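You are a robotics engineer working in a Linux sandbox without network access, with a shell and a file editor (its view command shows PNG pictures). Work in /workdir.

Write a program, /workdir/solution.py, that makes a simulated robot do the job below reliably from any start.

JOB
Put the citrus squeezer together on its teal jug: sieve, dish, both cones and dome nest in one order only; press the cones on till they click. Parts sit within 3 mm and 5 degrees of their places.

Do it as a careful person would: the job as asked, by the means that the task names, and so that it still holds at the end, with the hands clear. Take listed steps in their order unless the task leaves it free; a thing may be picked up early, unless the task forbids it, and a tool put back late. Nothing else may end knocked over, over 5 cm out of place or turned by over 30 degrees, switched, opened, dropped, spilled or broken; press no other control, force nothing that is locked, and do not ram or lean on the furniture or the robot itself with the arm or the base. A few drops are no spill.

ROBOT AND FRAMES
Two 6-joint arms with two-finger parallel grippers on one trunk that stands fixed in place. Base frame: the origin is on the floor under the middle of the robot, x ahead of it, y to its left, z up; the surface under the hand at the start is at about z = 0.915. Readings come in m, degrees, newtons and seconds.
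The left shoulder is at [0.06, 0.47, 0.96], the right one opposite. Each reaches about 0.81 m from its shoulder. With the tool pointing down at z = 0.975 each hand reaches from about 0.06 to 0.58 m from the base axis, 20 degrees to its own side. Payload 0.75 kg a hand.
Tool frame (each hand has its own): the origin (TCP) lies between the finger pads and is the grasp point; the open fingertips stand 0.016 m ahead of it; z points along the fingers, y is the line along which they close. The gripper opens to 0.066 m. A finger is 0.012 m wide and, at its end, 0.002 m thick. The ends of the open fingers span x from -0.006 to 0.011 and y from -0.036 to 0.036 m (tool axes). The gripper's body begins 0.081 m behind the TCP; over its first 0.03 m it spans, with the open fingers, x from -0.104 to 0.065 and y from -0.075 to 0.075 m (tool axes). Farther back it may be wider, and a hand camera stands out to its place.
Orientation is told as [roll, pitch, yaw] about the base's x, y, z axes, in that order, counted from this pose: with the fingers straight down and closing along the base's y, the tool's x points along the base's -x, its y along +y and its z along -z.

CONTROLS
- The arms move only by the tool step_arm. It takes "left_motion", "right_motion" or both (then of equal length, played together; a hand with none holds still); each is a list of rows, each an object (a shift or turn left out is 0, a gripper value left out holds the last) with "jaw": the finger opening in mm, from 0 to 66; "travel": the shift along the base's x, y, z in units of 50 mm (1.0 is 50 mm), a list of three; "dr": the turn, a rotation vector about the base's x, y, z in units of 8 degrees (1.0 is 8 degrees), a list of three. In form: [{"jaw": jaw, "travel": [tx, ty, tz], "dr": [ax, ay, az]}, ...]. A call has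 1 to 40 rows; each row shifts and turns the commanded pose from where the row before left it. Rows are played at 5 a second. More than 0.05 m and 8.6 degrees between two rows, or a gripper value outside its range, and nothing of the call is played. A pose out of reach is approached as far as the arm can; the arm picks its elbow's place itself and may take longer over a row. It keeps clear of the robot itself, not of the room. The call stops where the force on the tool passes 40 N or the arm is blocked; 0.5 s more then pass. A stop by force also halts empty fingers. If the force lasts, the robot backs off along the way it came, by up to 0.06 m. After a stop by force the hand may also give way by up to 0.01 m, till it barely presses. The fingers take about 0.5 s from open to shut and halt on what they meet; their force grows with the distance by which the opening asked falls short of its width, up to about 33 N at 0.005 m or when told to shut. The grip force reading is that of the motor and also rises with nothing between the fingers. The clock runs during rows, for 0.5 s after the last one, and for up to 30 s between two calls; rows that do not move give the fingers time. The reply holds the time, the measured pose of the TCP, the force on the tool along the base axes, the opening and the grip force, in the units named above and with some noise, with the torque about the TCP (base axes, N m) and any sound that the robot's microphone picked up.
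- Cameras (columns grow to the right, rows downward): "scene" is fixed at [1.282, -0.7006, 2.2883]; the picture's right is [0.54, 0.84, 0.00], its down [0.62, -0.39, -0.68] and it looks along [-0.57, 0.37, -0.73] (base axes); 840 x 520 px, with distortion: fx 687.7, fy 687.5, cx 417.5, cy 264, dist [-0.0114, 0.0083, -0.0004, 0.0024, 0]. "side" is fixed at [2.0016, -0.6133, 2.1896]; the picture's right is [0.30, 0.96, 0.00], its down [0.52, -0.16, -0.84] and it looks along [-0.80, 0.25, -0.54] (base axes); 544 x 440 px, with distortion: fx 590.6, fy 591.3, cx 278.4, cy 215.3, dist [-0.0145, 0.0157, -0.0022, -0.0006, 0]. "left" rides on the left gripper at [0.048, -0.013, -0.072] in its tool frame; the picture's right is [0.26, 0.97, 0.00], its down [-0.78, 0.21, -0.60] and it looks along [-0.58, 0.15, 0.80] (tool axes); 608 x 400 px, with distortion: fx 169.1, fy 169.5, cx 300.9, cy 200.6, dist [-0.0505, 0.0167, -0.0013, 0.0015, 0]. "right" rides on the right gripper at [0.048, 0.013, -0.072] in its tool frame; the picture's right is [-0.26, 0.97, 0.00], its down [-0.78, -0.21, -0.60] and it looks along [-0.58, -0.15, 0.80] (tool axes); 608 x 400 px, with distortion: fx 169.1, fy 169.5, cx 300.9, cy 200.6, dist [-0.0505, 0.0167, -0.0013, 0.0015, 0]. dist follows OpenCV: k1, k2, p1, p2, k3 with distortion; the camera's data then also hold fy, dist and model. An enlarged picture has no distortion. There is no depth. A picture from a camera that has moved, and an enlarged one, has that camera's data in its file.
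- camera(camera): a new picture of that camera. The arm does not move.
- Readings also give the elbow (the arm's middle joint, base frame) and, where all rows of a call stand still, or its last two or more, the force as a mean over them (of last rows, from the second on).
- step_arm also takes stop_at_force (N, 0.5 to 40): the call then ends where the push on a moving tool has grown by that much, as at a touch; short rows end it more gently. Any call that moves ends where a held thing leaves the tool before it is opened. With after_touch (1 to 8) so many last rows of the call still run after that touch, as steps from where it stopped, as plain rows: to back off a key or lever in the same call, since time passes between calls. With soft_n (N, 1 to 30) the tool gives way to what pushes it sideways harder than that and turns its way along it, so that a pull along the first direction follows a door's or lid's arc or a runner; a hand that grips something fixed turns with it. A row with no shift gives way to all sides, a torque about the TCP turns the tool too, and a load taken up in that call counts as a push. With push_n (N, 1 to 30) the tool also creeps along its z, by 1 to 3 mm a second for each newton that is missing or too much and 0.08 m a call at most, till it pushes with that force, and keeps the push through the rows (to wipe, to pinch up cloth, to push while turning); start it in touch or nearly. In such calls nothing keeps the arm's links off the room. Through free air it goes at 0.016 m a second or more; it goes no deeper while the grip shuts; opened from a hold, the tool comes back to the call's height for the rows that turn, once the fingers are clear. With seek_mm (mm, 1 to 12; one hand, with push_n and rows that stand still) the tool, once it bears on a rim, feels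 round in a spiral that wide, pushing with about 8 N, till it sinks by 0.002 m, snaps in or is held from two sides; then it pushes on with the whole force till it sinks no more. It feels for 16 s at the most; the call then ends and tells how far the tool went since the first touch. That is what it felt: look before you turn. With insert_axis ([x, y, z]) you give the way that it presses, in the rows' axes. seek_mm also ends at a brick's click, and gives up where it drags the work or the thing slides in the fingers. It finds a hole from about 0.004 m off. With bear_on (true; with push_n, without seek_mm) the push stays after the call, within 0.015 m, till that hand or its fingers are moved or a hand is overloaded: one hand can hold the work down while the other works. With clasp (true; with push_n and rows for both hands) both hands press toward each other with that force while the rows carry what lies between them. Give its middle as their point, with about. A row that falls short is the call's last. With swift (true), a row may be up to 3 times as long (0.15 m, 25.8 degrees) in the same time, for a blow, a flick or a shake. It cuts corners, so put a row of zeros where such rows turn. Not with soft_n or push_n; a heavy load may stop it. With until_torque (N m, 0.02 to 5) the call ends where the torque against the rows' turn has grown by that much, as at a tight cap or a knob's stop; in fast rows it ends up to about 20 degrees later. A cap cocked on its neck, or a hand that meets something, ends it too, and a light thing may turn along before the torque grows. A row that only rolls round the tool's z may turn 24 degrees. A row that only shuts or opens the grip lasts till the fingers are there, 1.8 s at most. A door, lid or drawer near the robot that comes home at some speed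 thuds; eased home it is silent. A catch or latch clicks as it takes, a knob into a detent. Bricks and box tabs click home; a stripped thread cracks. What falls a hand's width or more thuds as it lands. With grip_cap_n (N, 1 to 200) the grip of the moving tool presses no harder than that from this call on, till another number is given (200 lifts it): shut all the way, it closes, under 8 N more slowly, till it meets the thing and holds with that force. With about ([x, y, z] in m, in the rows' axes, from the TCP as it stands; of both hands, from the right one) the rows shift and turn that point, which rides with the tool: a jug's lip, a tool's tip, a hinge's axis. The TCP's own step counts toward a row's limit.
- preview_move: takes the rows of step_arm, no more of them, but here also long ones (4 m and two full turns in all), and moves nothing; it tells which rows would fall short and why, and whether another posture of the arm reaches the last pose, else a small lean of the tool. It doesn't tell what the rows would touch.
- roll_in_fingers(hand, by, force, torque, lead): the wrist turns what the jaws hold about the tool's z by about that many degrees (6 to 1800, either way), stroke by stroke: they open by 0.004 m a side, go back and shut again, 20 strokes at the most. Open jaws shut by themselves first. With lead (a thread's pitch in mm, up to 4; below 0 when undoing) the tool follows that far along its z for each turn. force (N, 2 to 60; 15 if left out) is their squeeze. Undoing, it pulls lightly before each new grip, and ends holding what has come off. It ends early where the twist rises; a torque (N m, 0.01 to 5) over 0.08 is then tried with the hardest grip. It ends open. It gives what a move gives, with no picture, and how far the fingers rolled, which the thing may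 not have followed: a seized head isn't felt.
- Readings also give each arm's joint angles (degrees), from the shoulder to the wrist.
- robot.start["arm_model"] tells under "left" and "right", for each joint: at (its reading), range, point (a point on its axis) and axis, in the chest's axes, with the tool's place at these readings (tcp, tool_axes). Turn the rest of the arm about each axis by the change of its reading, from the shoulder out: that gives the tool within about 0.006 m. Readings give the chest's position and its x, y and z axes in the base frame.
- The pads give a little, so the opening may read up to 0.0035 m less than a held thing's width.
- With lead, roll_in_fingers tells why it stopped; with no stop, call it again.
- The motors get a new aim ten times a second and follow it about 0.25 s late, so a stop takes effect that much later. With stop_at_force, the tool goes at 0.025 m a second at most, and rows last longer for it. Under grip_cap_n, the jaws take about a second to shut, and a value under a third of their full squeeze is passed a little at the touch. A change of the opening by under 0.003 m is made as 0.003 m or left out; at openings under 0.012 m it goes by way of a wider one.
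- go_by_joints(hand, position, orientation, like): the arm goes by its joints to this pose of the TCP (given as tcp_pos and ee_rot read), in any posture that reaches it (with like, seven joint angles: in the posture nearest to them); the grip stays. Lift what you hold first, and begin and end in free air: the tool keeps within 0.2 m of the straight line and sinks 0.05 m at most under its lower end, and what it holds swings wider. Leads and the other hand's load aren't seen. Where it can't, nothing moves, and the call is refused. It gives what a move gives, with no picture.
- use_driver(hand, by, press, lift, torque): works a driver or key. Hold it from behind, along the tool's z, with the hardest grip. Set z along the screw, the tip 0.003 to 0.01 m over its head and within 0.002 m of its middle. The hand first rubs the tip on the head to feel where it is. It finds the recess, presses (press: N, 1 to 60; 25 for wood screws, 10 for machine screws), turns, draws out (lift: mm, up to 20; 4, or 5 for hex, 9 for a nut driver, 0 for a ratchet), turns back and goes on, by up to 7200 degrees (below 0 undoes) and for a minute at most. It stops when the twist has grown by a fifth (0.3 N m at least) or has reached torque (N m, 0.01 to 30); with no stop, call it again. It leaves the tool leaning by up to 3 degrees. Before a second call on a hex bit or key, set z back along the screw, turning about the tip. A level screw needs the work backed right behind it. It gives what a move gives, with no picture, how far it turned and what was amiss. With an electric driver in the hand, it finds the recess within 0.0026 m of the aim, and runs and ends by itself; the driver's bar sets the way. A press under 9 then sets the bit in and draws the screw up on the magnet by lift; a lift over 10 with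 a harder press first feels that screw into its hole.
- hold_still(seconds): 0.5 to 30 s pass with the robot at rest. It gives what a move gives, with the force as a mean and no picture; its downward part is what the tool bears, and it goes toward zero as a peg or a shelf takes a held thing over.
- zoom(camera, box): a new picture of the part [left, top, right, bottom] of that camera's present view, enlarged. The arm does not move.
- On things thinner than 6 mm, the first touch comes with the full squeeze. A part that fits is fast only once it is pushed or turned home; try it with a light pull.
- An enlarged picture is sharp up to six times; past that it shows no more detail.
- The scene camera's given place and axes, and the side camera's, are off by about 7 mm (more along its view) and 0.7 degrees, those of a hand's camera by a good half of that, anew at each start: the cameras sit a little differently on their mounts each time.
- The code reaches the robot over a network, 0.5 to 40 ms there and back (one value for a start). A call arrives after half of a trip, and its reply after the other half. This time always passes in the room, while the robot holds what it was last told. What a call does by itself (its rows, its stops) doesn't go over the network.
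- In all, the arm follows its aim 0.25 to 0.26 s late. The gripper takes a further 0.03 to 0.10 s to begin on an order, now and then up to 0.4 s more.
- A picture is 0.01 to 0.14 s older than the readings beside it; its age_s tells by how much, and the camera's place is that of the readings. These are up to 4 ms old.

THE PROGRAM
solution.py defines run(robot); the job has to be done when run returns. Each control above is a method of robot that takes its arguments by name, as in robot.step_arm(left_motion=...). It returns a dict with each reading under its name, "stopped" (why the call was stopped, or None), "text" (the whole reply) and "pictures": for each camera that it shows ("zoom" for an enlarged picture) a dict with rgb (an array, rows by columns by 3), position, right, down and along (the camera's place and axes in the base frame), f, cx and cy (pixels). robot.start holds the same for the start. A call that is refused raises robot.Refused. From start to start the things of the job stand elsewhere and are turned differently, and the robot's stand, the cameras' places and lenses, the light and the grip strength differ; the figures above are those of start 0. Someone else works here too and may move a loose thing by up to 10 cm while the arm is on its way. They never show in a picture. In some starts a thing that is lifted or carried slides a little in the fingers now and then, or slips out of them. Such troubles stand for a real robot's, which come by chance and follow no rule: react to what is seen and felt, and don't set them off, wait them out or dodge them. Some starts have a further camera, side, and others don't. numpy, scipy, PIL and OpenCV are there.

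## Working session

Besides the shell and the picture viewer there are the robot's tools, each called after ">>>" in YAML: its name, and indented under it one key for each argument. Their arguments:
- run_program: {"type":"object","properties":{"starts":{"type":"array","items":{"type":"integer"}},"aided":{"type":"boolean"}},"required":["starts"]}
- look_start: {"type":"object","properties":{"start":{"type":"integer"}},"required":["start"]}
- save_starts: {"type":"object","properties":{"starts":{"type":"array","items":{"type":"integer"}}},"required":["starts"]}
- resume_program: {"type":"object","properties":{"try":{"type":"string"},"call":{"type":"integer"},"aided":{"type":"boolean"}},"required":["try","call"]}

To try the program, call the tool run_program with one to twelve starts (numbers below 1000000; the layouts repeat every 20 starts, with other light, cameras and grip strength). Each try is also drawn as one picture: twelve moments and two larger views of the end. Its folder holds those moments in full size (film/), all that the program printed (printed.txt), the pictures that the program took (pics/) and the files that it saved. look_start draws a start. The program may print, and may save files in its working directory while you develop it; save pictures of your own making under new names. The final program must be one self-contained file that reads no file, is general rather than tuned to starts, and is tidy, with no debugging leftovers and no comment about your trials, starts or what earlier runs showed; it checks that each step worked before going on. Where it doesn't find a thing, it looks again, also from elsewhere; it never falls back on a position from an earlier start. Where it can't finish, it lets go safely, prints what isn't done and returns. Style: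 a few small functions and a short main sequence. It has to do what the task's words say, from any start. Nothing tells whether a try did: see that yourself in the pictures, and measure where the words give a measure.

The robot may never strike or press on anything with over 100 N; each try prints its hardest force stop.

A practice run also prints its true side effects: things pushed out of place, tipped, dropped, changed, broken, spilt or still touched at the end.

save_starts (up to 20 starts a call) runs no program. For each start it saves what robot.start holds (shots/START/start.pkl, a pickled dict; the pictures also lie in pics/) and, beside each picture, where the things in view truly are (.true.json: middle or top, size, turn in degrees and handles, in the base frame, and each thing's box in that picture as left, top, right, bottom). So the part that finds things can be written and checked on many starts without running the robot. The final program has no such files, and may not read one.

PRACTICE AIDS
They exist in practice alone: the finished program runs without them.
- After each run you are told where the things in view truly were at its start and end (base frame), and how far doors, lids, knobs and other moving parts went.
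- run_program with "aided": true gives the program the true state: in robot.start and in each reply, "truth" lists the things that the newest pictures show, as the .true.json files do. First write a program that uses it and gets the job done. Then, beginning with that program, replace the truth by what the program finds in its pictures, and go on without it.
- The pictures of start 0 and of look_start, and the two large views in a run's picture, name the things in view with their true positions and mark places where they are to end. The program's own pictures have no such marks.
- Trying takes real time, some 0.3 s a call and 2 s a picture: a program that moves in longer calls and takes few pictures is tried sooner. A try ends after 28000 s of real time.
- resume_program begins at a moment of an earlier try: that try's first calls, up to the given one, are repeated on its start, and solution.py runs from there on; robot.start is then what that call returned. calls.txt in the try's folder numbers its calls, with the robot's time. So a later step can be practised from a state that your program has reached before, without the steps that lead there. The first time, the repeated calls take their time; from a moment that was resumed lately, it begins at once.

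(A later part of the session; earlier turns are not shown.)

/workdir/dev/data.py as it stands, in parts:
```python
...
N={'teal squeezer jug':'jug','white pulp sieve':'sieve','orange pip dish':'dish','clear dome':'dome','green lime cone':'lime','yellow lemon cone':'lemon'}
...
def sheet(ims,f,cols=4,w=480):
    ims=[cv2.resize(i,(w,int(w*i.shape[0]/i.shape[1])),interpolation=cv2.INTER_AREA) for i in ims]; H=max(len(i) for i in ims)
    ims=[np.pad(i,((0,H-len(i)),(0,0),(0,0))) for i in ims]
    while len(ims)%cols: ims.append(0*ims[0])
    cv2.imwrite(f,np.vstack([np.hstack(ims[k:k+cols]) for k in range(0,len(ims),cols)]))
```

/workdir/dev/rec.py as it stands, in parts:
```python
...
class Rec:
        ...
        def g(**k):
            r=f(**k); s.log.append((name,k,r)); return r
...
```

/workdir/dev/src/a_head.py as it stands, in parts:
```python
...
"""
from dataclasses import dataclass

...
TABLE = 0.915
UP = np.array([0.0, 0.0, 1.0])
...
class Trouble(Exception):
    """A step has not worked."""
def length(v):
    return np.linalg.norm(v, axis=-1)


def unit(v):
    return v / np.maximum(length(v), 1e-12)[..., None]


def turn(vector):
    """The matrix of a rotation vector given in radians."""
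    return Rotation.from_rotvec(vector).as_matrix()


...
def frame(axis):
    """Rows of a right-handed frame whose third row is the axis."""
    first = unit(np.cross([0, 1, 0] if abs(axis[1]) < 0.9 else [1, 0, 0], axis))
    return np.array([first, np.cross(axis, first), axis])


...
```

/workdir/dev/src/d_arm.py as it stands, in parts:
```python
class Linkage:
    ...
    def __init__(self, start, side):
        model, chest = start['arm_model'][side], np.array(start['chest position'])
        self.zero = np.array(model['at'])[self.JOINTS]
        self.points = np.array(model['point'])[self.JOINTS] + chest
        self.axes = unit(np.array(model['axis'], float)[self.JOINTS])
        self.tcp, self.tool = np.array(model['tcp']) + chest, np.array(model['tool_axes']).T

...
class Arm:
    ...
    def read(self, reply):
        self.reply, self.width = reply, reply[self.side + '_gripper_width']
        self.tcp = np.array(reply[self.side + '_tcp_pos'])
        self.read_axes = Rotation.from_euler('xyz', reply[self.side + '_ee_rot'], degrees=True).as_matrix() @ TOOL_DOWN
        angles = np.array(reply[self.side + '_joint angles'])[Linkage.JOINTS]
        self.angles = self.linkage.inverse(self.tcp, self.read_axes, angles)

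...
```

>>> run_program:
  starts: [24,26,27,29,33,34,35,37]
  aided: true

```text
start 24: the program ran to its end; ended at 29 s after 15 calls; force stops 0; side effects: none; picture: runs/010_start24/film.png
truly, at the start (base frame, m): teal squeezer jug middle [0.451, -0.214, 0.938], turned -117.0 degrees; white pulp sieve middle [0.519, -0.049, 0.925], turned -62.0 degrees; orange pip dish middle [0.407, 0.192, 0.929], turned 1.0 degrees; clear dome middle [0.511, 0.242, 0.946], turned 50.0 degrees; green lime cone middle [0.407, -0.105, 0.932], turned -16.0 degrees; yellow lemon cone middle [0.414, -0.03, 0.94], turned 141.0 degrees
truly, at the end (base frame, m): teal squeezer jug middle [0.451, -0.214, 0.938], turned -117.0 degrees; white pulp sieve middle [0.519, -0.049, 0.925], turned -62.0 degrees; orange pip dish middle [0.407, 0.192, 0.929], turned 1.0 degrees; clear dome middle [0.511, 0.242, 0.946], turned 50.0 degrees; green lime cone middle [0.407, -0.105, 0.932], turned -16.0 degrees; yellow lemon cone middle [0.414, -0.03, 0.94], turned 141.0 degrees; lemon flesh middle [0.683, -0.498, 0.958], slid to 0.0 (shut 0.0, open 0.02); lemon half middle [0.683, -0.498, 0.94], turned -90.0 degrees
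truly, parts that move: lemon flesh slides from 0 (shut) to 20 (open) mm: 0 at the start, 0 to 0 on the way, 0 at the end

start 26: the program ran to its end; ended at 30 s after 15 calls; force stops 0; side effects: none; picture: runs/010_start26/film.png
truly, at the start (base frame, m): teal squeezer jug middle [0.399, -0.181, 0.938], turned -56.0 degrees; white pulp sieve middle [0.515, -0.066, 0.925], turned -154.0 degrees; orange pip dish middle [0.491, 0.172, 0.929], turned -3.0 degrees; clear dome middle [0.383, 0.06, 0.946], turned -151.0 degrees; green lime cone middle [0.503, 0.019, 0.932], turned -79.0 degrees; yellow lemon cone middle [0.497, 0.284, 0.94], turned -8.0 degrees
truly, at the end (base frame, m): teal squeezer jug middle [0.399, -0.181, 0.938], turned -56.0 degrees; white pulp sieve middle [0.515, -0.066, 0.925], turned -154.0 degrees; orange pip dish middle [0.491, 0.172, 0.929], turned -3.0 degrees; clear dome middle [0.383, 0.06, 0.946], turned -151.0 degrees; green lime cone middle [0.503, 0.019, 0.932], turned -79.0 degrees; yellow lemon cone middle [0.497, 0.284, 0.94], turned -8.0 degrees; lemon flesh middle [0.683, -0.498, 0.958], slid to 0.0 (shut 0.0, open 0.02); lemon half middle [0.683, -0.498, 0.94], turned -90.0 degrees
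truly, parts that move: lemon flesh slides from 0 (shut) to 20 (open) mm: 0 at the start, 0 to 0 on the way, 0 at the end

start 27: the program ran to its end; ended at 23 s after 15 calls; force stops 0; side effects: none; picture: runs/010_start27/film.png
truly, at the start (base frame, m): teal squeezer jug middle [0.358, 0.189, 0.938], turned 153.0 degrees; white pulp sieve middle [0.369, -0.078, 0.925], turned -18.0 degrees; orange pip dish middle [0.571, 0.224, 0.929], turned -65.0 degrees; clear dome middle [0.4, 0.054, 0.946], turned -28.0 degrees; green lime cone middle [0.487, 0.109, 0.932], turned 164.0 degrees; yellow lemon cone middle [0.482, -0.058, 0.94], turned 113.0 degrees; shot glass middle [0.71, 0.421, 0.953], turned -70.0 degrees; shot glass middle [0.715, 0.35, 0.953], turned -70.0 degrees; measuring cup middle [0.711, 0.628, 0.958], turned 68.0 degrees; lemon flesh middle [0.683, -0.498, 0.958], slid to 0.0 (shut 0.0, open 0.02); lemon half middle [0.683, -0.498, 0.94], turned -90.0 degrees
truly, at the end (base frame, m): teal squeezer jug middle [0.358, 0.189, 0.938], turned 153.0 degrees; white pulp sieve middle [0.369, -0.078, 0.925], turned -18.0 degrees; orange pip dish middle [0.571, 0.224, 0.929], turned -65.0 degrees; clear dome middle [0.4, 0.054, 0.946], turned -28.0 degrees; green lime cone middle [0.487, 0.109, 0.932], turned 164.0 degrees; yellow lemon cone middle [0.482, -0.058, 0.94], turned 113.0 degrees; lemon flesh middle [0.683, -0.498, 0.958], slid to 0.0 (shut 0.0, open 0.02); lemon half middle [0.683, -0.498, 0.94], turned -90.0 degrees
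truly, parts that move: lemon flesh slides from 0 (shut) to 20 (open) mm: 0 at the start, 0 to 0 on the way, 0 at the end

start 29: the program ran to its end; ended at 29 s after 15 calls; force stops 0; side effects: none; picture: runs/010_start29/film.png
truly, at the start (base frame, m): teal squeezer jug middle [0.475, 0.102, 0.938], turned -53.0 degrees; white pulp sieve middle [0.551, -0.017, 0.925], turned 180.0 degrees; orange pip dish middle [0.482, 0.276, 0.929], turned 161.0 degrees; clear dome middle [0.347, 0.072, 0.946], turned -36.0 degrees; green lime cone middle [0.414, -0.141, 0.932], turned -171.0 degrees; yellow lemon cone middle [0.379, 0.206, 0.94], turned -63.0 degrees
truly, at the end (base frame, m): teal squeezer jug middle [0.475, 0.102, 0.938], turned -53.0 degrees; white pulp sieve middle [0.551, -0.017, 0.925], turned 180.0 degrees; orange pip dish middle [0.482, 0.276, 0.929], turned 161.0 degrees; clear dome middle [0.347, 0.072, 0.946], turned -36.0 degrees; green lime cone middle [0.414, -0.141, 0.932], turned -171.0 degrees; yellow lemon cone middle [0.379, 0.206, 0.94], turned -63.0 degrees; lemon flesh middle [0.683, -0.448, 0.958], slid to 0.0 (shut 0.0, open 0.02); lemon half middle [0.683, -0.448, 0.94], turned -90.0 degrees
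truly, parts that move: lemon flesh slides from 0 (shut) to 20 (open) mm: 0 at the start, 0 to 0 on the way, 0 at the end

start 33: the program ran to its end; ended at 29 s after 15 calls; force stops 0; side effects: none; picture: runs/010_start33/film.png
truly, at the start (base frame, m): teal squeezer jug middle [0.435, -0.048, 0.938], turned -61.0 degrees; white pulp sieve middle [0.509, -0.185, 0.925], turned -86.0 degrees; orange pip dish middle [0.451, 0.153, 0.929], turned 109.0 degrees; clear dome middle [0.311, 0.097, 0.946], turned -137.0 degrees; green lime cone middle [0.399, -0.195, 0.932], turned 158.0 degrees; yellow lemon cone middle [0.529, 0.049, 0.94], turned 178.0 degrees; lemon middle [0.671, -0.12, 0.98], turned -48.0 degrees; lemon middle [0.678, -0.177, 0.955], turned -73.0 degrees; lemon bowl middle [0.682, -0.176, 0.957], turned -77.0 degrees; lemon middle [0.695, -0.23, 0.978], turned -80.0 degrees; juicer reamer middle [0.667, 0.073, 0.978], turned -100.0 degrees; juicer bowl middle [0.666, 0.073, 0.938], turned -100.0 degrees
truly, at the end (base frame, m): teal squeezer jug middle [0.435, -0.048, 0.938], turned -61.0 degrees; white pulp sieve middle [0.509, -0.185, 0.925], turned -86.0 degrees; orange pip dish middle [0.451, 0.153, 0.929], turned 109.0 degrees; clear dome middle [0.311, 0.097, 0.946], turned -137.0 degrees; green lime cone middle [0.399, -0.195, 0.932], turned 158.0 degrees; yellow lemon cone middle [0.529, 0.049, 0.94], turned 178.0 degrees; lemon flesh middle [0.633, -0.548, 0.958], slid to 0.0 (shut 0.0, open 0.02); lemon half middle [0.633, -0.548, 0.94], turned -90.0 degrees; measuring cup middle [0.661, 0.578, 0.958], turned 68.0 degrees; shot glass middle [0.66, 0.371, 0.953], turned -70.0 degrees; lemon plate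 middle [0.65, -0.595, 0.925], turned -90.0 degrees
truly, parts that move: lemon flesh slides from 0 (shut) to 20 (open) mm: 0 at the start, 0 to 0 on the way, 0 at the end

start 34: the program ran to its end; ended at 23 s after 15 calls; force stops 0; side effects: none; picture: runs/010_start34/film.png
truly, at the start (base frame, m): teal squeezer jug middle [0.377, 0.247, 0.938], turned 18.0 degrees; white pulp sieve middle [0.473, -0.002, 0.925], turned -133.0 degrees; orange pip dish middle [0.512, 0.256, 0.929], turned -137.0 degrees; clear dome middle [0.338, 0.125, 0.946], turned -138.0 degrees; green lime cone middle [0.386, -0.058, 0.932], turned 176.0 degrees; yellow lemon cone middle [0.396, -0.125, 0.94], turned 164.0 degrees; lemon flesh middle [0.633, -0.448, 0.958], slid to 0.0 (shut 0.0, open 0.02); shot glass middle [0.66, 0.471, 0.953], turned -70.0 degrees; shot glass middle [0.665, 0.4, 0.953], turned -70.0 degrees; lemon half middle [0.633, -0.448, 0.94], turned -90.0 degrees; lemon plate middle [0.65, -0.495, 0.925], turned -90.0 degrees
truly, at the end (base frame, m): teal squeezer jug middle [0.377, 0.247, 0.938], turned 18.0 degrees; white pulp sieve middle [0.473, -0.002, 0.925], turned -133.0 degrees; orange pip dish middle [0.512, 0.256, 0.929], turned -137.0 degrees; clear dome middle [0.338, 0.125, 0.946], turned -138.0 degrees; green lime cone middle [0.386, -0.058, 0.932], turned 176.0 degrees; yellow lemon cone middle [0.396, -0.125, 0.94], turned 164.0 degrees; lemon flesh middle [0.633, -0.448, 0.958], slid to 0.0 (shut 0.0, open 0.02); lemon half middle [0.633, -0.448, 0.94], turned -90.0 degrees; shot glass middle [0.66, 0.471, 0.953], turned -70.0 degrees; lemon plate middle [0.65, -0.495, 0.925], turned -90.0 degrees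; shot glass middle [0.665, 0.4, 0.953], turned -70.0 degrees
truly, parts that move: lemon flesh slides from 0 (shut) to 20 (open) mm: 0 at the start, 0 to 0 on the way, 0 at the end

start 35: the program ran to its end; ended at 30 s after 15 calls; force stops 0; side effects: none; picture: runs/010_start35/film.png
truly, at the start (base frame, m): teal squeezer jug middle [0.426, -0.188, 0.938], turned -172.0 degrees; white pulp sieve middle [0.314, -0.171, 0.925], turned 47.0 degrees; orange pip dish middle [0.418, 0.185, 0.929], turned -92.0 degrees; clear dome middle [0.427, 0.004, 0.946], turned 120.0 degrees; green lime cone middle [0.301, 0.176, 0.932], turned 122.0 degrees; yellow lemon cone middle [0.392, 0.311, 0.94], turned 118.0 degrees; lemon middle [0.671, -0.07, 0.98], turned -48.0 degrees; juicer reamer middle [0.667, 0.123, 0.978], turned -100.0 degrees; lemon middle [0.678, -0.127, 0.955], turned -73.0 degrees
truly, at the end (base frame, m): teal squeezer jug middle [0.426, -0.188, 0.938], turned -172.0 degrees; white pulp sieve middle [0.314, -0.171, 0.925], turned 47.0 degrees; orange pip dish middle [0.418, 0.185, 0.929], turned -92.0 degrees; clear dome middle [0.427, 0.004, 0.946], turned 120.0 degrees; green lime cone middle [0.301, 0.176, 0.932], turned 122.0 degrees; yellow lemon cone middle [0.392, 0.311, 0.94], turned 118.0 degrees; lemon flesh middle [0.633, -0.498, 0.958], slid to 0.0 (shut 0.0, open 0.02); lemon half middle [0.633, -0.498, 0.94], turned -90.0 degrees; shot glass middle [0.66, 0.421, 0.953], turned -70.0 degrees; lemon plate middle [0.65, -0.545, 0.925], turned -90.0 degrees; measuring cup middle [0.661, 0.628, 0.958], turned 68.0 degrees; shot glass middle [0.665, 0.35, 0.953], turned -70.0 degrees
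truly, parts that move: lemon flesh slides from 0 (shut) to 20 (open) mm: 0 at the start, 0 to 0 on the way, 0 at the end

start 37: the program ran to its end; ended at 30 s after 15 calls; force stops 0; side effects: none; picture: runs/010_start37/film.png
truly, at the start (base frame, m): teal squeezer jug middle [0.432, 0.09, 0.938], turned -110.0 degrees; white pulp sieve middle [0.483, -0.077, 0.925], turned -105.0 degrees; orange pip dish middle [0.329, 0.036, 0.929], turned -180.0 degrees; clear dome middle [0.393, -0.268, 0.946], turned 116.0 degrees; green lime cone middle [0.441, -0.153, 0.932], turned -97.0 degrees; yellow lemon cone middle [0.354, 0.218, 0.94], turned -116.0 degrees; lemon middle [0.671, -0.119, 0.98], turned -48.0 degrees; juicer reamer middle [0.667, 0.073, 0.978], turned -100.0 degrees; lemon middle [0.678, -0.177, 0.955], turned -73.0 degrees; lemon bowl middle [0.682, -0.176, 0.957], turned -77.0 degrees; juicer bowl middle [0.666, 0.073, 0.938], turned -100.0 degrees
truly, at the end (base frame, m): teal squeezer jug middle [0.432, 0.09, 0.938], turned -110.0 degrees; white pulp sieve middle [0.483, -0.077, 0.925], turned -105.0 degrees; orange pip dish middle [0.329, 0.036, 0.929], turned -180.0 degrees; clear dome middle [0.393, -0.268, 0.946], turned 116.0 degrees; green lime cone middle [0.441, -0.153, 0.932], turned -97.0 degrees; yellow lemon cone middle [0.354, 0.218, 0.94], turned -116.0 degrees; lemon flesh middle [0.633, -0.548, 0.958], slid to 0.0 (shut 0.0, open 0.02); lemon half middle [0.633, -0.548, 0.94], turned -90.0 degrees; measuring cup middle [0.661, 0.578, 0.958], turned 68.0 degrees; shot glass middle [0.66, 0.371, 0.953], turned -70.0 degrees; lemon plate middle [0.65, -0.595, 0.925], turned -90.0 degrees
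truly, parts that move: lemon flesh slides from 0 (shut) to 20 (open) mm: 0 at the start, 0 to 0 on the way, 0 at the end
```

```bash
cd /workdir; cat >> dev/data.py <<'E'
def noted(kind,pats=('runs/006_start*','runs/010_start*')):
    out=[]
    for d in sorted(sum((glob.glob(p) for p in pats),[])):
        log=pickle.load(open(d+'/log.pkl','rb'))
        tr={N[t['name']]:np.array(t['centre']) for t in log[0][2]['truth'] if t['name'] in N}
        for i,(n,k,r) in enumerate(log):
            if n=='note' and k['kind']==kind: out.append(dict(run=d,start=log[0][2],truth=tr,pic=log[i+1][2]['pictures']['zoom'],**k))
    return out
E
python - <<'E'
import sys; sys.path.insert(0,'dev')
from data import *
S=noted('scene'); print([(s['pic']['rgb'].shape[:2],s['pic']['f']) for s in S])
sheet([s['pic']['rgb'][...,::-1] for s in S],'dev/a.png',3,560)
E
```

```text
[((519, 840), 1016.0), ((519, 840), 929.0), ((519, 840), 880.3), ((519, 840), 759.6), ((519, 840), 820.2), ((519, 840), 1098.7), ((519, 840), 1924.9), ((519, 840), 1602.5), ((519, 840), 835.6), ((519, 840), 1649.0), ((519, 840), 1020.0), ((519, 840), 884.0)]
```

View /workdir/dev/a.png

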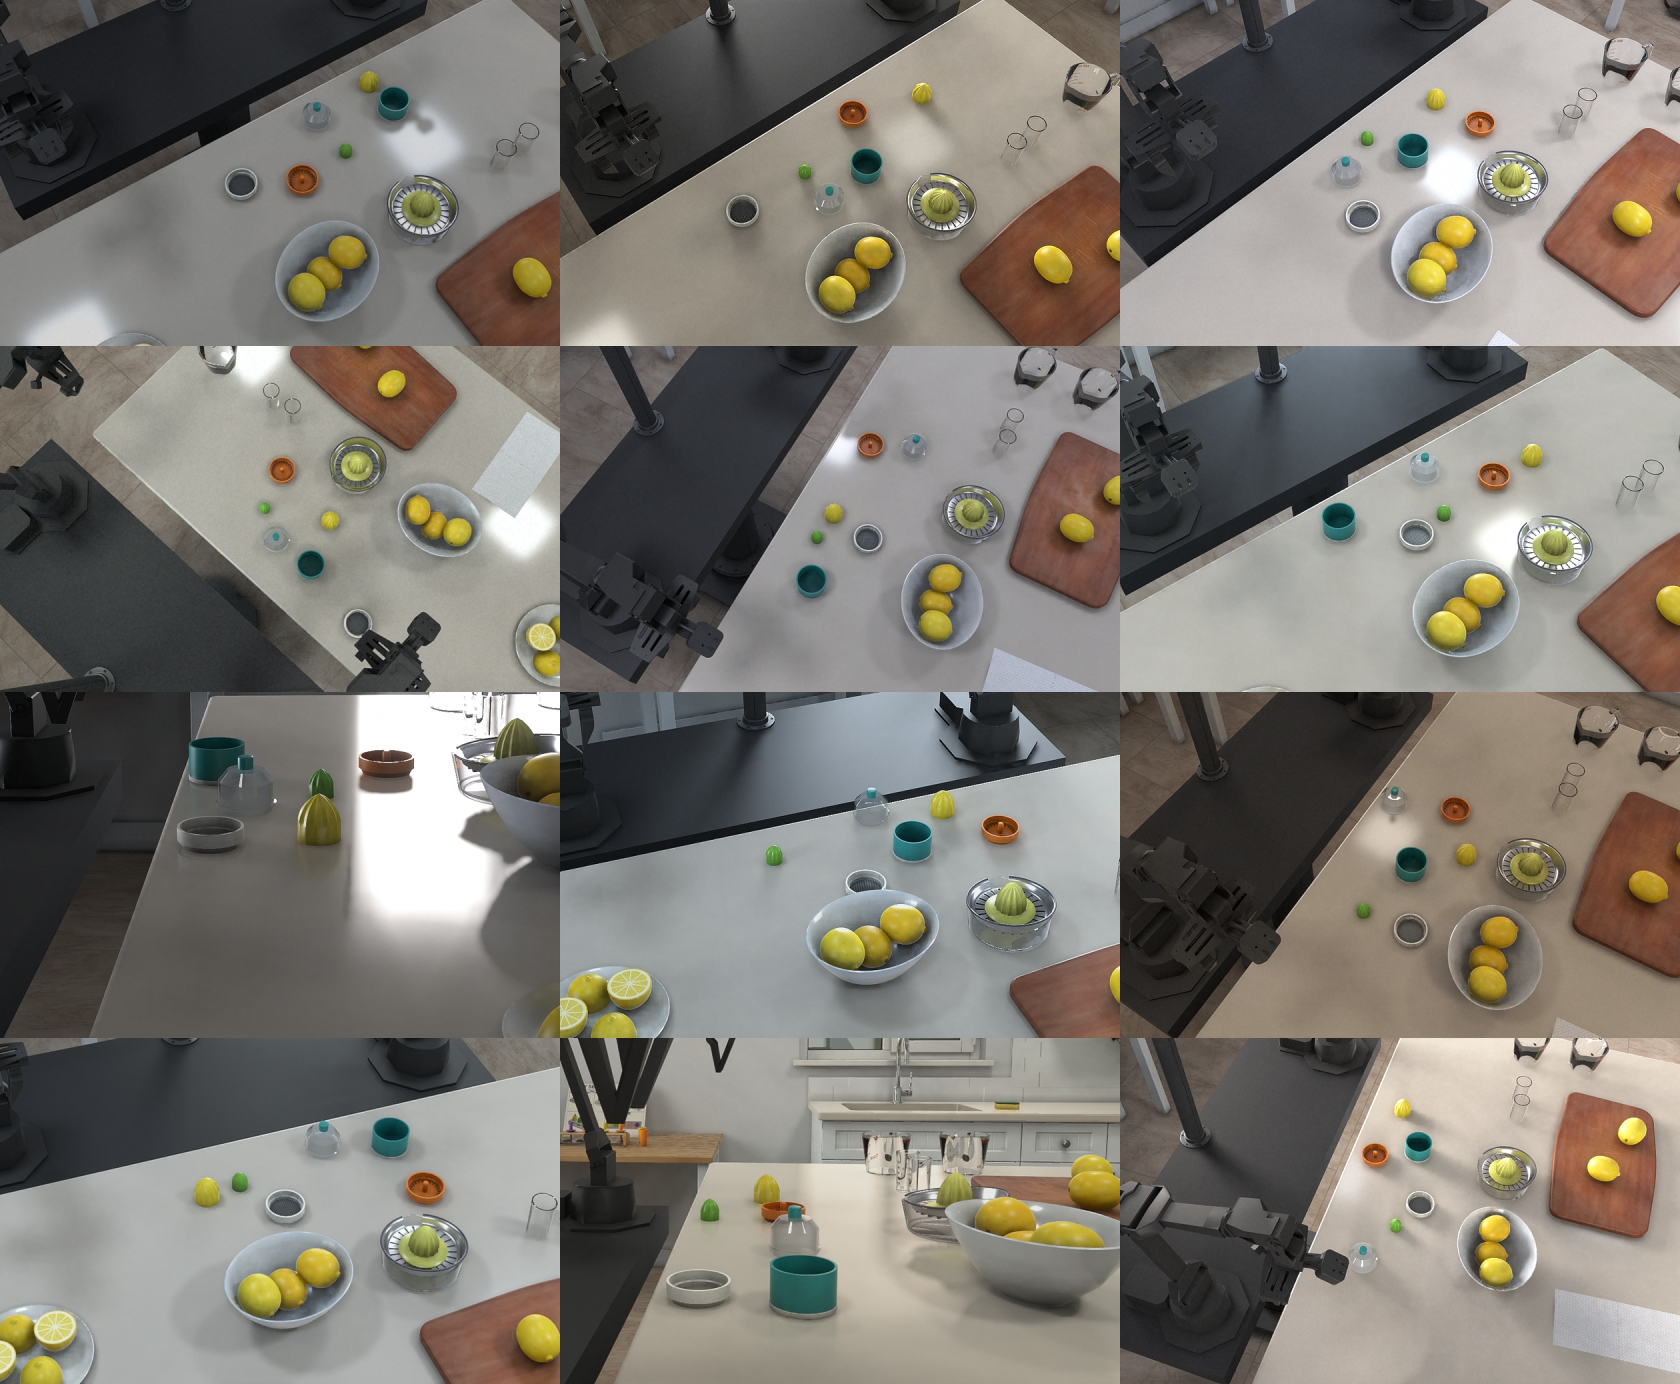

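```bash
cd /workdir; cat > dev/src/b_parts.py <<'E'
class Pose(NamedTuple):
    """The middle of a part's underside, and the direction of its axis."""
    foot: np.ndarray
    axis: np.ndarray = UP

    def at(self, height):
        return self.foot + height * self.axis


class Shape:
    """A body of revolution: its section in mm, and which of the section's corners and sides show as edges."""

    def __init__(self, section, corners, sides, clear=False):
        self.section, self.corners, self.sides = np.array(section) / 1000, corners, sides
        self.radius, self.height = self.section.max(0)
        self.solid = np.zeros((160, 400), np.uint8)
        if not clear:
            cv2.fillPoly(self.solid, [np.int32(np.array(section)[:, ::-1] * 64 + [72, 0])], 1, shift=4)
            self.solid = cv2.erode(self.solid, np.ones((3, 3)))

    def hides(self, pose, points, eye):
        rays = points[:, None] + unit(eye - points)[:, None] * np.arange(0.001, 0.1, 0.001)[:, None] - pose.foot
        height = rays @ pose.axis
        radius = length(rays - height[..., None] * pose.axis)
        return self.solid[(radius * 4000 + 0.5).clip(0, 159).astype(int), (height * 4000 + 5).clip(0, 399).astype(int)].any(1)

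    def edges(self, pose, eye):
        """Points on the edges that the eye sees, and at each the direction across the edge."""
        axes = frame(pose.axis)
        local_eye, points, normals = axes @ (eye - pose.foot), [], []
        for radius, height in self.section[self.corners]:
            angle = np.linspace(0, 2 * np.pi, int(24 + radius * 1500), endpoint=False)
            points.append(np.c_[radius * np.cos(angle), radius * np.sin(angle), 0 * angle + height])
            normals.append(np.cross(np.c_[-np.sin(angle), np.cos(angle), 0 * angle], points[-1] - local_eye))
        for side in self.sides:
            low, high = self.section[side:side + 2]
            out, up = unit((high - low)[::-1] * [1, -1])
            count = max(2, int(length(high - low) / 0.0015))
            radius, height = (low + (np.arange(count)[:, None] + 0.5) / count * (high - low)).T
            cosine = (out * radius + up * (height - local_eye[2])) / (out * length(local_eye[:2]) + 1e-9)
            for sign in (1, -1):
                angle = np.arctan2(local_eye[1], local_eye[0]) + sign * np.arccos(cosine.clip(-1, 1))
                points.append(np.c_[radius * np.cos(angle), radius * np.sin(angle), height][abs(cosine) < 1])
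                normals.append(np.c_[out * np.cos(angle), out * np.sin(angle), 0 * angle + up][abs(cosine) < 1])
        points, normals = np.vstack(points) @ axes + pose.foot, np.vstack(normals) @ axes
        seen = ~self.hides(pose, points, eye)
        return points[seen], normals[seen]


@dataclass(frozen=True)
class Part:
    name: str
    shape: Shape
    hue: Optional[float]        # of the patch by which it is noticed; none for white
    patch: tuple                # radius and height of that patch
    seat: float = 0.0           # height of its foot in the finished squeezer
    entry: float = 0.0          # how far it slides down into or over the part below
    grip_height: float = 0.0    # of the fingertips
    grip_width: float = 0.0
    grip_offset: float = 0.0    # from the axis; not zero for a grasp of the wall
    clicks: bool = False


BOWL = [(0, 0), (30.6, 0), (30.6, 7), (35, 7), (35, 21), (32.2, 21), (32.2, 10), (28.4, 10)]
JUG = Part('jug', Shape([(0, 0), (35, 0), (35, 4.5), (35, 46), (32.2, 46), (32.2, 4), (0, 4)], [1, 2, 3, 4], [2]),
           hue=178, patch=(0.035, 0.035))
SIEVE = Part('sieve', Shape(BOWL + [(28.4, 4), (0, 4)], [1, 3, 4, 5, 6, 7, 8], [1, 3]),
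             hue=None, patch=(0.032, 0.019), seat=0.039, entry=0.007,
             grip_height=0.0135, grip_width=0.0028, grip_offset=0.0336)
DISH = Part('dish', Shape(BOWL + [(28.4, 4.5), (23, 4.5), (23, 6), (4.9, 6), (4.9, 26), (3.5, 28), (0, 28)],
                          [1, 3, 4, 5, 6, 7, 8, 10, 11, 13], [1, 3, 11]),
            hue=20, patch=(0.035, 0.015), seat=0.053, entry=0.007, grip_height=0.017, grip_width=0.0098)
LIME = Part('lime cone', Shape([(0, 0), (14.8, 0), (14.7, 14), (14.3, 18), (12.9, 22), (11, 26), (7.7, 30), (4.4, 32.5), (0, 34)],
                               [1], [1, 2, 3, 4, 5, 6]),
            hue=95, patch=(0.015, 0.015), seat=0.059, entry=0.022, grip_height=0.012, grip_width=0.029, clicks=True)
LEMON = Part('lemon cone', Shape([(0, 0), (23, 0), (22.5, 20), (22, 25), (20.4, 30), (18, 35), (14.5, 40), (9.7, 45), (0, 50)],
                                 [1], [1, 2, 3, 4, 5, 6]),
             hue=55, patch=(0.023, 0.022), seat=0.059, entry=0.034, grip_height=0.017, grip_width=0.045, clicks=True)
DOME = Part('dome', Shape([(0, 0), (30.6, 0), (30.6, 7), (35, 7), (35, 10.2), (32, 10.2), (32, 35), (21.5, 48.4), (8.6, 48.4),
                           (8.6, 61.5), (7.5, 63), (0, 63)], [1, 3, 4, 5, 6, 7, 8, 9], [5, 6, 8]),
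            hue=178, patch=(0.0095, 0.057), seat=0.067, entry=0.007, grip_height=0.054, grip_width=0.0172)
ORDER = (SIEVE, DISH, LIME, LEMON, DOME)


E
cat > dev/src/c_vision.py <<'E'
class View:
    """An undistorted picture and the place that it was taken from."""

    def __init__(self, picture, eye, axes):
        self.rgb, self.eye, self.axes = picture['rgb'].astype(np.float32), eye, axes
        self.f, self.middle = picture['f'], np.array([picture['cx'], picture['cy']])
        self.size = np.array(self.rgb.shape[1::-1])
        smooth = cv2.GaussianBlur(self.rgb, (0, 0), 0.9)
        grey = smooth.mean(2, keepdims=True)
        self.tones = np.dstack([grey, 1.2 * (smooth - grey)]) / np.float32(np.percentile(grey, 80) + 5)

    def project(self, points):
        local = (points - self.eye) @ self.axes.T
        return local[..., :2] / np.maximum(local[..., 2:], 1e-3) * self.f + self.middle

    def sample(self, image, pixels):
        pixels = pixels.astype(np.float32)
        return cv2.remap(image, pixels[..., 0], pixels[..., 1], cv2.INTER_LINEAR, borderMode=cv2.BORDER_REPLICATE)

    def contains(self, pixels):
        return ((pixels > 3) & (pixels < self.size - 4)).all(-1)


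def colour_match(rgb, hue):
    """From 0 to 1, how much each pixel of a picture of the table has that hue (or none)."""
    grey = rgb.mean(2)
    balanced = cv2.GaussianBlur(rgb / np.median(rgb[grey >= np.median(grey)], axis=0), (0, 0), 0.8)
    hues, saturation, value = cv2.split(cv2.cvtColor(balanced.astype(np.float32), cv2.COLOR_RGB2HSV))
    coloured = ((saturation - 0.15) / 0.2).clip(0, 1) * (value > 0.06)
    return 1 - coloured if hue is None else coloured * np.exp(-(((hues - hue + 180) % 360 - 180) / 20) ** 4)


def sightings(view, part, height):
    """Up to three places, the likeliest first, where the part may stand with its foot at that height."""
    pitch, (radius, rise) = 0.002, part.patch
    grid = np.stack(np.meshgrid(np.arange(0.15, 0.72, pitch), np.arange(-0.6, 0.6, pitch), [height + rise]), -1)[:, :, 0]
    pixels = view.project(grid)
    match = view.sample(colour_match(view.rgb, part.hue), pixels) * view.contains(pixels)
    span = np.arange(-int(2 * radius / pitch), int(2 * radius / pitch) + 1) * pitch
    around = span + 1j * span[:, None]

    def mean(image, weights):
        return cv2.filter2D(image.astype(np.float32), -1, (weights / abs(weights).sum()).astype(np.float32))

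    score = mean(match, 1.0 * (abs(around) < 0.85 * radius))
    if part.hue is None:
        down, across = np.gradient(view.sample(view.tones[..., 0], pixels))
        slope = (across + 1j * down) ** 2 * view.contains(pixels)
        slope /= abs(slope) + 0.02 ** 2
        ring = np.exp(-((abs(around) - radius) / 0.004) ** 2 + 2j * np.angle(around))
        score = score ** 6 * 0.64 * (mean(slope.real, ring.real) + mean(slope.imag, ring.imag))
    else:
        score -= mean(match, 1.0 * (abs(abs(around) - 1.7 * radius) < 0.3 * radius))
    peaks = np.argwhere((score == cv2.dilate(score, np.ones((21, 21)))) & (score > 0.25))
    return [(grid[row, column] - rise * UP, score[row, column]) for row, column in sorted(peaks, key=lambda p: -score[tuple(p)])[:3]]


def edge_evidence(view, shape, pose, reach, covers):
    """Searches across each modelled edge, so many pixels to either side, for edges in the picture.

    Gives their offsets and strengths, and how many pixels each modelled edge moves with the pose.
    """
    points, normals = shape.edges(pose, view.eye)
    seen = view.contains(view.project(points))
    for cover, cover_pose in covers:
        seen &= ~cover.hides(cover_pose, points, view.eye)
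    if seen.sum() < 12:
        raise Trouble('too little is in view')
    points, across = points[seen], unit(normals[seen] @ view.axes[:2].T)
    local = (points - view.eye) @ view.axes.T
    shift = np.c_[across, -(across * local[:, :2]).sum(1) / local[:, 2]] @ view.axes * (view.f / local[:, 2:])
    jacobian = np.c_[shift, np.cross(points - pose.at(shape.height / 2), shift) @ frame(pose.axis)[:2].T]
    steps = np.arange(-reach, reach + 1)
    lines = view.project(points)[:, None] + steps[:, None] * across[:, None]
    strips = np.array([view.sample(view.tones, lines + k * across[:, None, ::-1] * [1, -1]) for k in (-4, -2, 0, 2, 4)])
    slope = length(np.gradient(strips.mean(0), axis=1))
    texture = gaussian_filter1d((np.diff(strips, axis=0) ** 2).sum(3).mean(0), 1.5, axis=1)[:, 1:-1]
    before, here, after = slope[:, :-2], slope[:, 1:-1], slope[:, 2:]
    peak = (here > before) & (here >= after)
    strengths = peak * here ** 2 / (here ** 2 + 0.003 ** 2 + 0.75 * texture)
    offsets = steps[1:-1] + peak * 0.5 * (before - after) / np.minimum(before - 2 * here + after, -1e-9)
    return offsets, strengths, jacobian


def displaced(pose, change, pivot_height):
    axis = turn(change[3:] @ frame(pose.axis)[:2]) @ pose.axis
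    return Pose(pose.at(pivot_height) + change[:3] - pivot_height * axis, axis)


def fit(view, shape, pose, aside, depth, tilt, covers=()):
    """The pose near the given one at which the shape's edges best match the picture, and the share that match.

    aside, depth and tilt say how uncertain the given pose is across and along the line of sight, and in its axis.
    """
    random, sight = np.random.default_rng(0), pose.at(shape.height / 2) - view.eye
    scale, total = view.f / max(sight @ view.axes[2], 0.02), np.zeros(5)
    prior = np.diag([aside] * 3 + [np.radians(tilt)] * 2) ** 2
    prior[:3, :3] += (depth ** 2 - aside ** 2) * np.outer(unit(sight), unit(sight))
    for share in (1, 0.5):
        spread = share * scale * (aside + shape.radius * (depth / length(sight) + np.radians(tilt) / 2))
        reach = int(2.5 * spread) + 6
        _, strengths, jacobian = edge_evidence(view, shape, pose, reach, covers)
        change, covariance = np.zeros(5), prior * share ** 2
        for blur in np.geomspace(max(spread / 5, 1.5), 1.2, 7):
            table = gaussian_filter1d(cv2.dilate(np.float32(strengths), np.ones((1, 2 * int(blur) + 1))), 0.6 * blur, axis=1)
            trials = random.multivariate_normal(change, covariance, 1500)
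            scores = table[np.arange(len(table)), (trials @ jacobian.T + reach - 0.5).clip(0, 2 * reach - 2).astype(int)].mean(1)
            scores -= 0.004 * ((trials + total) @ np.linalg.inv(prior) * (trials + total)).sum(1)
            best = trials[np.argsort(scores)[-40:]]
            change, covariance = best.mean(0), 1.5 * np.cov(best.T) + 0.03 * covariance
        pose, total = displaced(pose, change, shape.height / 2), total + change
    for blur in (2.5, 2.0, 1.5, 1.2, 1.0):
        offsets, strengths, jacobian = edge_evidence(view, shape, pose, 8, covers)
        strengths = strengths * np.exp(-0.5 * (offsets / blur) ** 2)
        offset, weight = offsets[np.arange(len(offsets)), strengths.argmax(1)], strengths.max(1)
        stiffness = 2 * np.linalg.inv(prior)
        change = np.linalg.solve(jacobian.T * weight @ jacobian + stiffness, jacobian.T @ (weight * offset) - stiffness @ total)
        pose, total = displaced(pose, change, shape.height / 2), total + change
    return pose, weight.mean()


E
sed -i 's/^from dataclasses import dataclass/from dataclasses import dataclass\nfrom typing import NamedTuple, Optional/' dev/src/a_head.py
cat > dev/lib.py <<'E'
import glob
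exec(''.join(open(f).read() for f in sorted(glob.glob('/workdir/dev/src/[a-e]_*.py'))))
from data import *
np.set_printoptions(precision=2,suppress=True,linewidth=220)
PARTS=dict(jug=JUG,sieve=SIEVE,dish=DISH,lime=LIME,lemon=LEMON,dome=DOME)
def mkview(p): return View(p,np.array(p['position']),np.array([p['right'],p['down'],p['along']]))
def drawfit(view,shape,pose,covers=(),img=None):
    img=view.rgb[...,::-1].astype(np.uint8).copy() if img is None else img
    P,_=shape.edges(pose,view.eye); ok=view.contains(view.project(P))
    for c,cp in covers: ok&=~c.hides(cp,P,view.eye)
    try: o,s,J=edge_evidence(view,shape,pose,8,covers)
    except Trouble: return img
    for (u,v),w in zip(view.project(P[ok]),(s*np.exp(-.5*o**2)).max(1)):
        cv2.circle(img,(int(u*16),int(v*16)),16,(0,255,0) if w>.5 else (0,255,255) if w>.2 else (0,0,255),-1,cv2.LINE_AA,4)
    return img
E
cat > dev/t2.py <<'E'
import sys; sys.path.insert(0,'dev')
from lib import *
import time
L=noted('look'); ims=[]; t=time.time()
good={n:[] for n in PARTS}; bad={n:[] for n in PARTS}; found={}
for it in L:
    V=mkview(it['pic']); im=V.rgb[...,::-1].astype(np.uint8).copy()
    for n,p in PARTS.items():
        for k,(c,s) in enumerate(sightings(V,p,TABLE)):
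            ok=length((c-it['truth'][n])[:2])<.05
            (good if ok else bad)[n].append((round(float(s),2),k) if ok else (round(float(s),2),*np.round(c[:2],2).tolist()))
            if ok: found.setdefault((it['run'],n),[]).append(length((c-it['truth'][n])[:2]))
            u=V.project(c+p.patch[1]*UP).astype(int); cv2.putText(im,'%s%.2f'%(n[:2],s),tuple(u),0,.4,(0,255,0) if ok else (0,0,255))
    ims.append(im[:260])
print((time.time()-t)/len(L)/6)
for n in PARTS: print(n,'good',len(good[n]),np.percentile([g[0] for g in good[n]],[0,10,50,90]),'notfirst',sum(g[1]>0 for g in good[n]),'bad',len(bad[n]),sorted(bad[n])[::-1][:8])
print('missing',[(r,n) for r in sorted({i['run'] for i in L}) for n in PARTS if (r,n) not in found])
print(np.percentile(sum(found.values(),[]),[50,90,100])*1000)
sheet(ims[::3][:15],'dev/a.png',3,608)
E
python dev/t2.py
```

```text
0.07970143523481157
jug good 28 [0.34 0.71 0.98 0.99] notfirst 0 bad 6 [(0.78, 0.37, -0.1), (0.73, 0.36, 0.16), (0.53, 0.42, -0.1), (0.36, 0.52, 0.28), (0.25, 0.49, -0.17), (0.25, 0.49, -0.17)]
sieve good 29 [0.29 0.38 0.72 0.82] notfirst 6 bad 115 [(0.78, 0.47, 0.44), (0.76, 0.47, 0.42), (0.75, 0.49, 0.08), (0.73, 0.47, -0.34), (0.73, 0.3, -0.22), (0.72, 0.45, 0.43), (0.71, 0.47, 0.11), (0.7, 0.48, 0.14)]
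dish good 37 [0.29 0.68 1.   1.  ] notfirst 0 bad 10 [(0.7, 0.72, 0.1), (0.68, 0.72, 0.2), (0.66, 0.72, 0.22), (0.62, 0.72, -0.07), (0.56, 0.72, 0.14), (0.36, 0.64, 0.37), (0.35, 0.64, 0.6), (0.29, 0.63, 0.55)]
lime good 36 [0.38 0.73 0.95 1.  ] notfirst 1 bad 1 [(0.93, 0.33, -0.02)]
lemon good 29 [0.56 0.78 0.91 1.  ] notfirst 3 bad 107 [(0.96, 0.72, 0.15), (0.94, 0.61, -0.6), (0.92, 0.72, 0.14), (0.92, 0.72, 0.12), (0.88, 0.72, 0.11), (0.88, 0.72, -0.24), (0.87, 0.62, -0.6), (0.85, 0.72, -0.15)]
dome good 32 [0.44 0.74 0.9  0.98] notfirst 3 bad 78 [(0.9, 0.38, -0.14), (0.84, 0.36, -0.1), (0.8, 0.42, -0.12), (0.79, 0.49, 0.23), (0.78, 0.39, 0.05), (0.75, 0.45, 0.04), (0.74, 0.45, 0.1), (0.72, 0.48, -0.21)]
missing [('runs/006_start23', 'sieve')]
[13.89 30.46 46.1 ]
```

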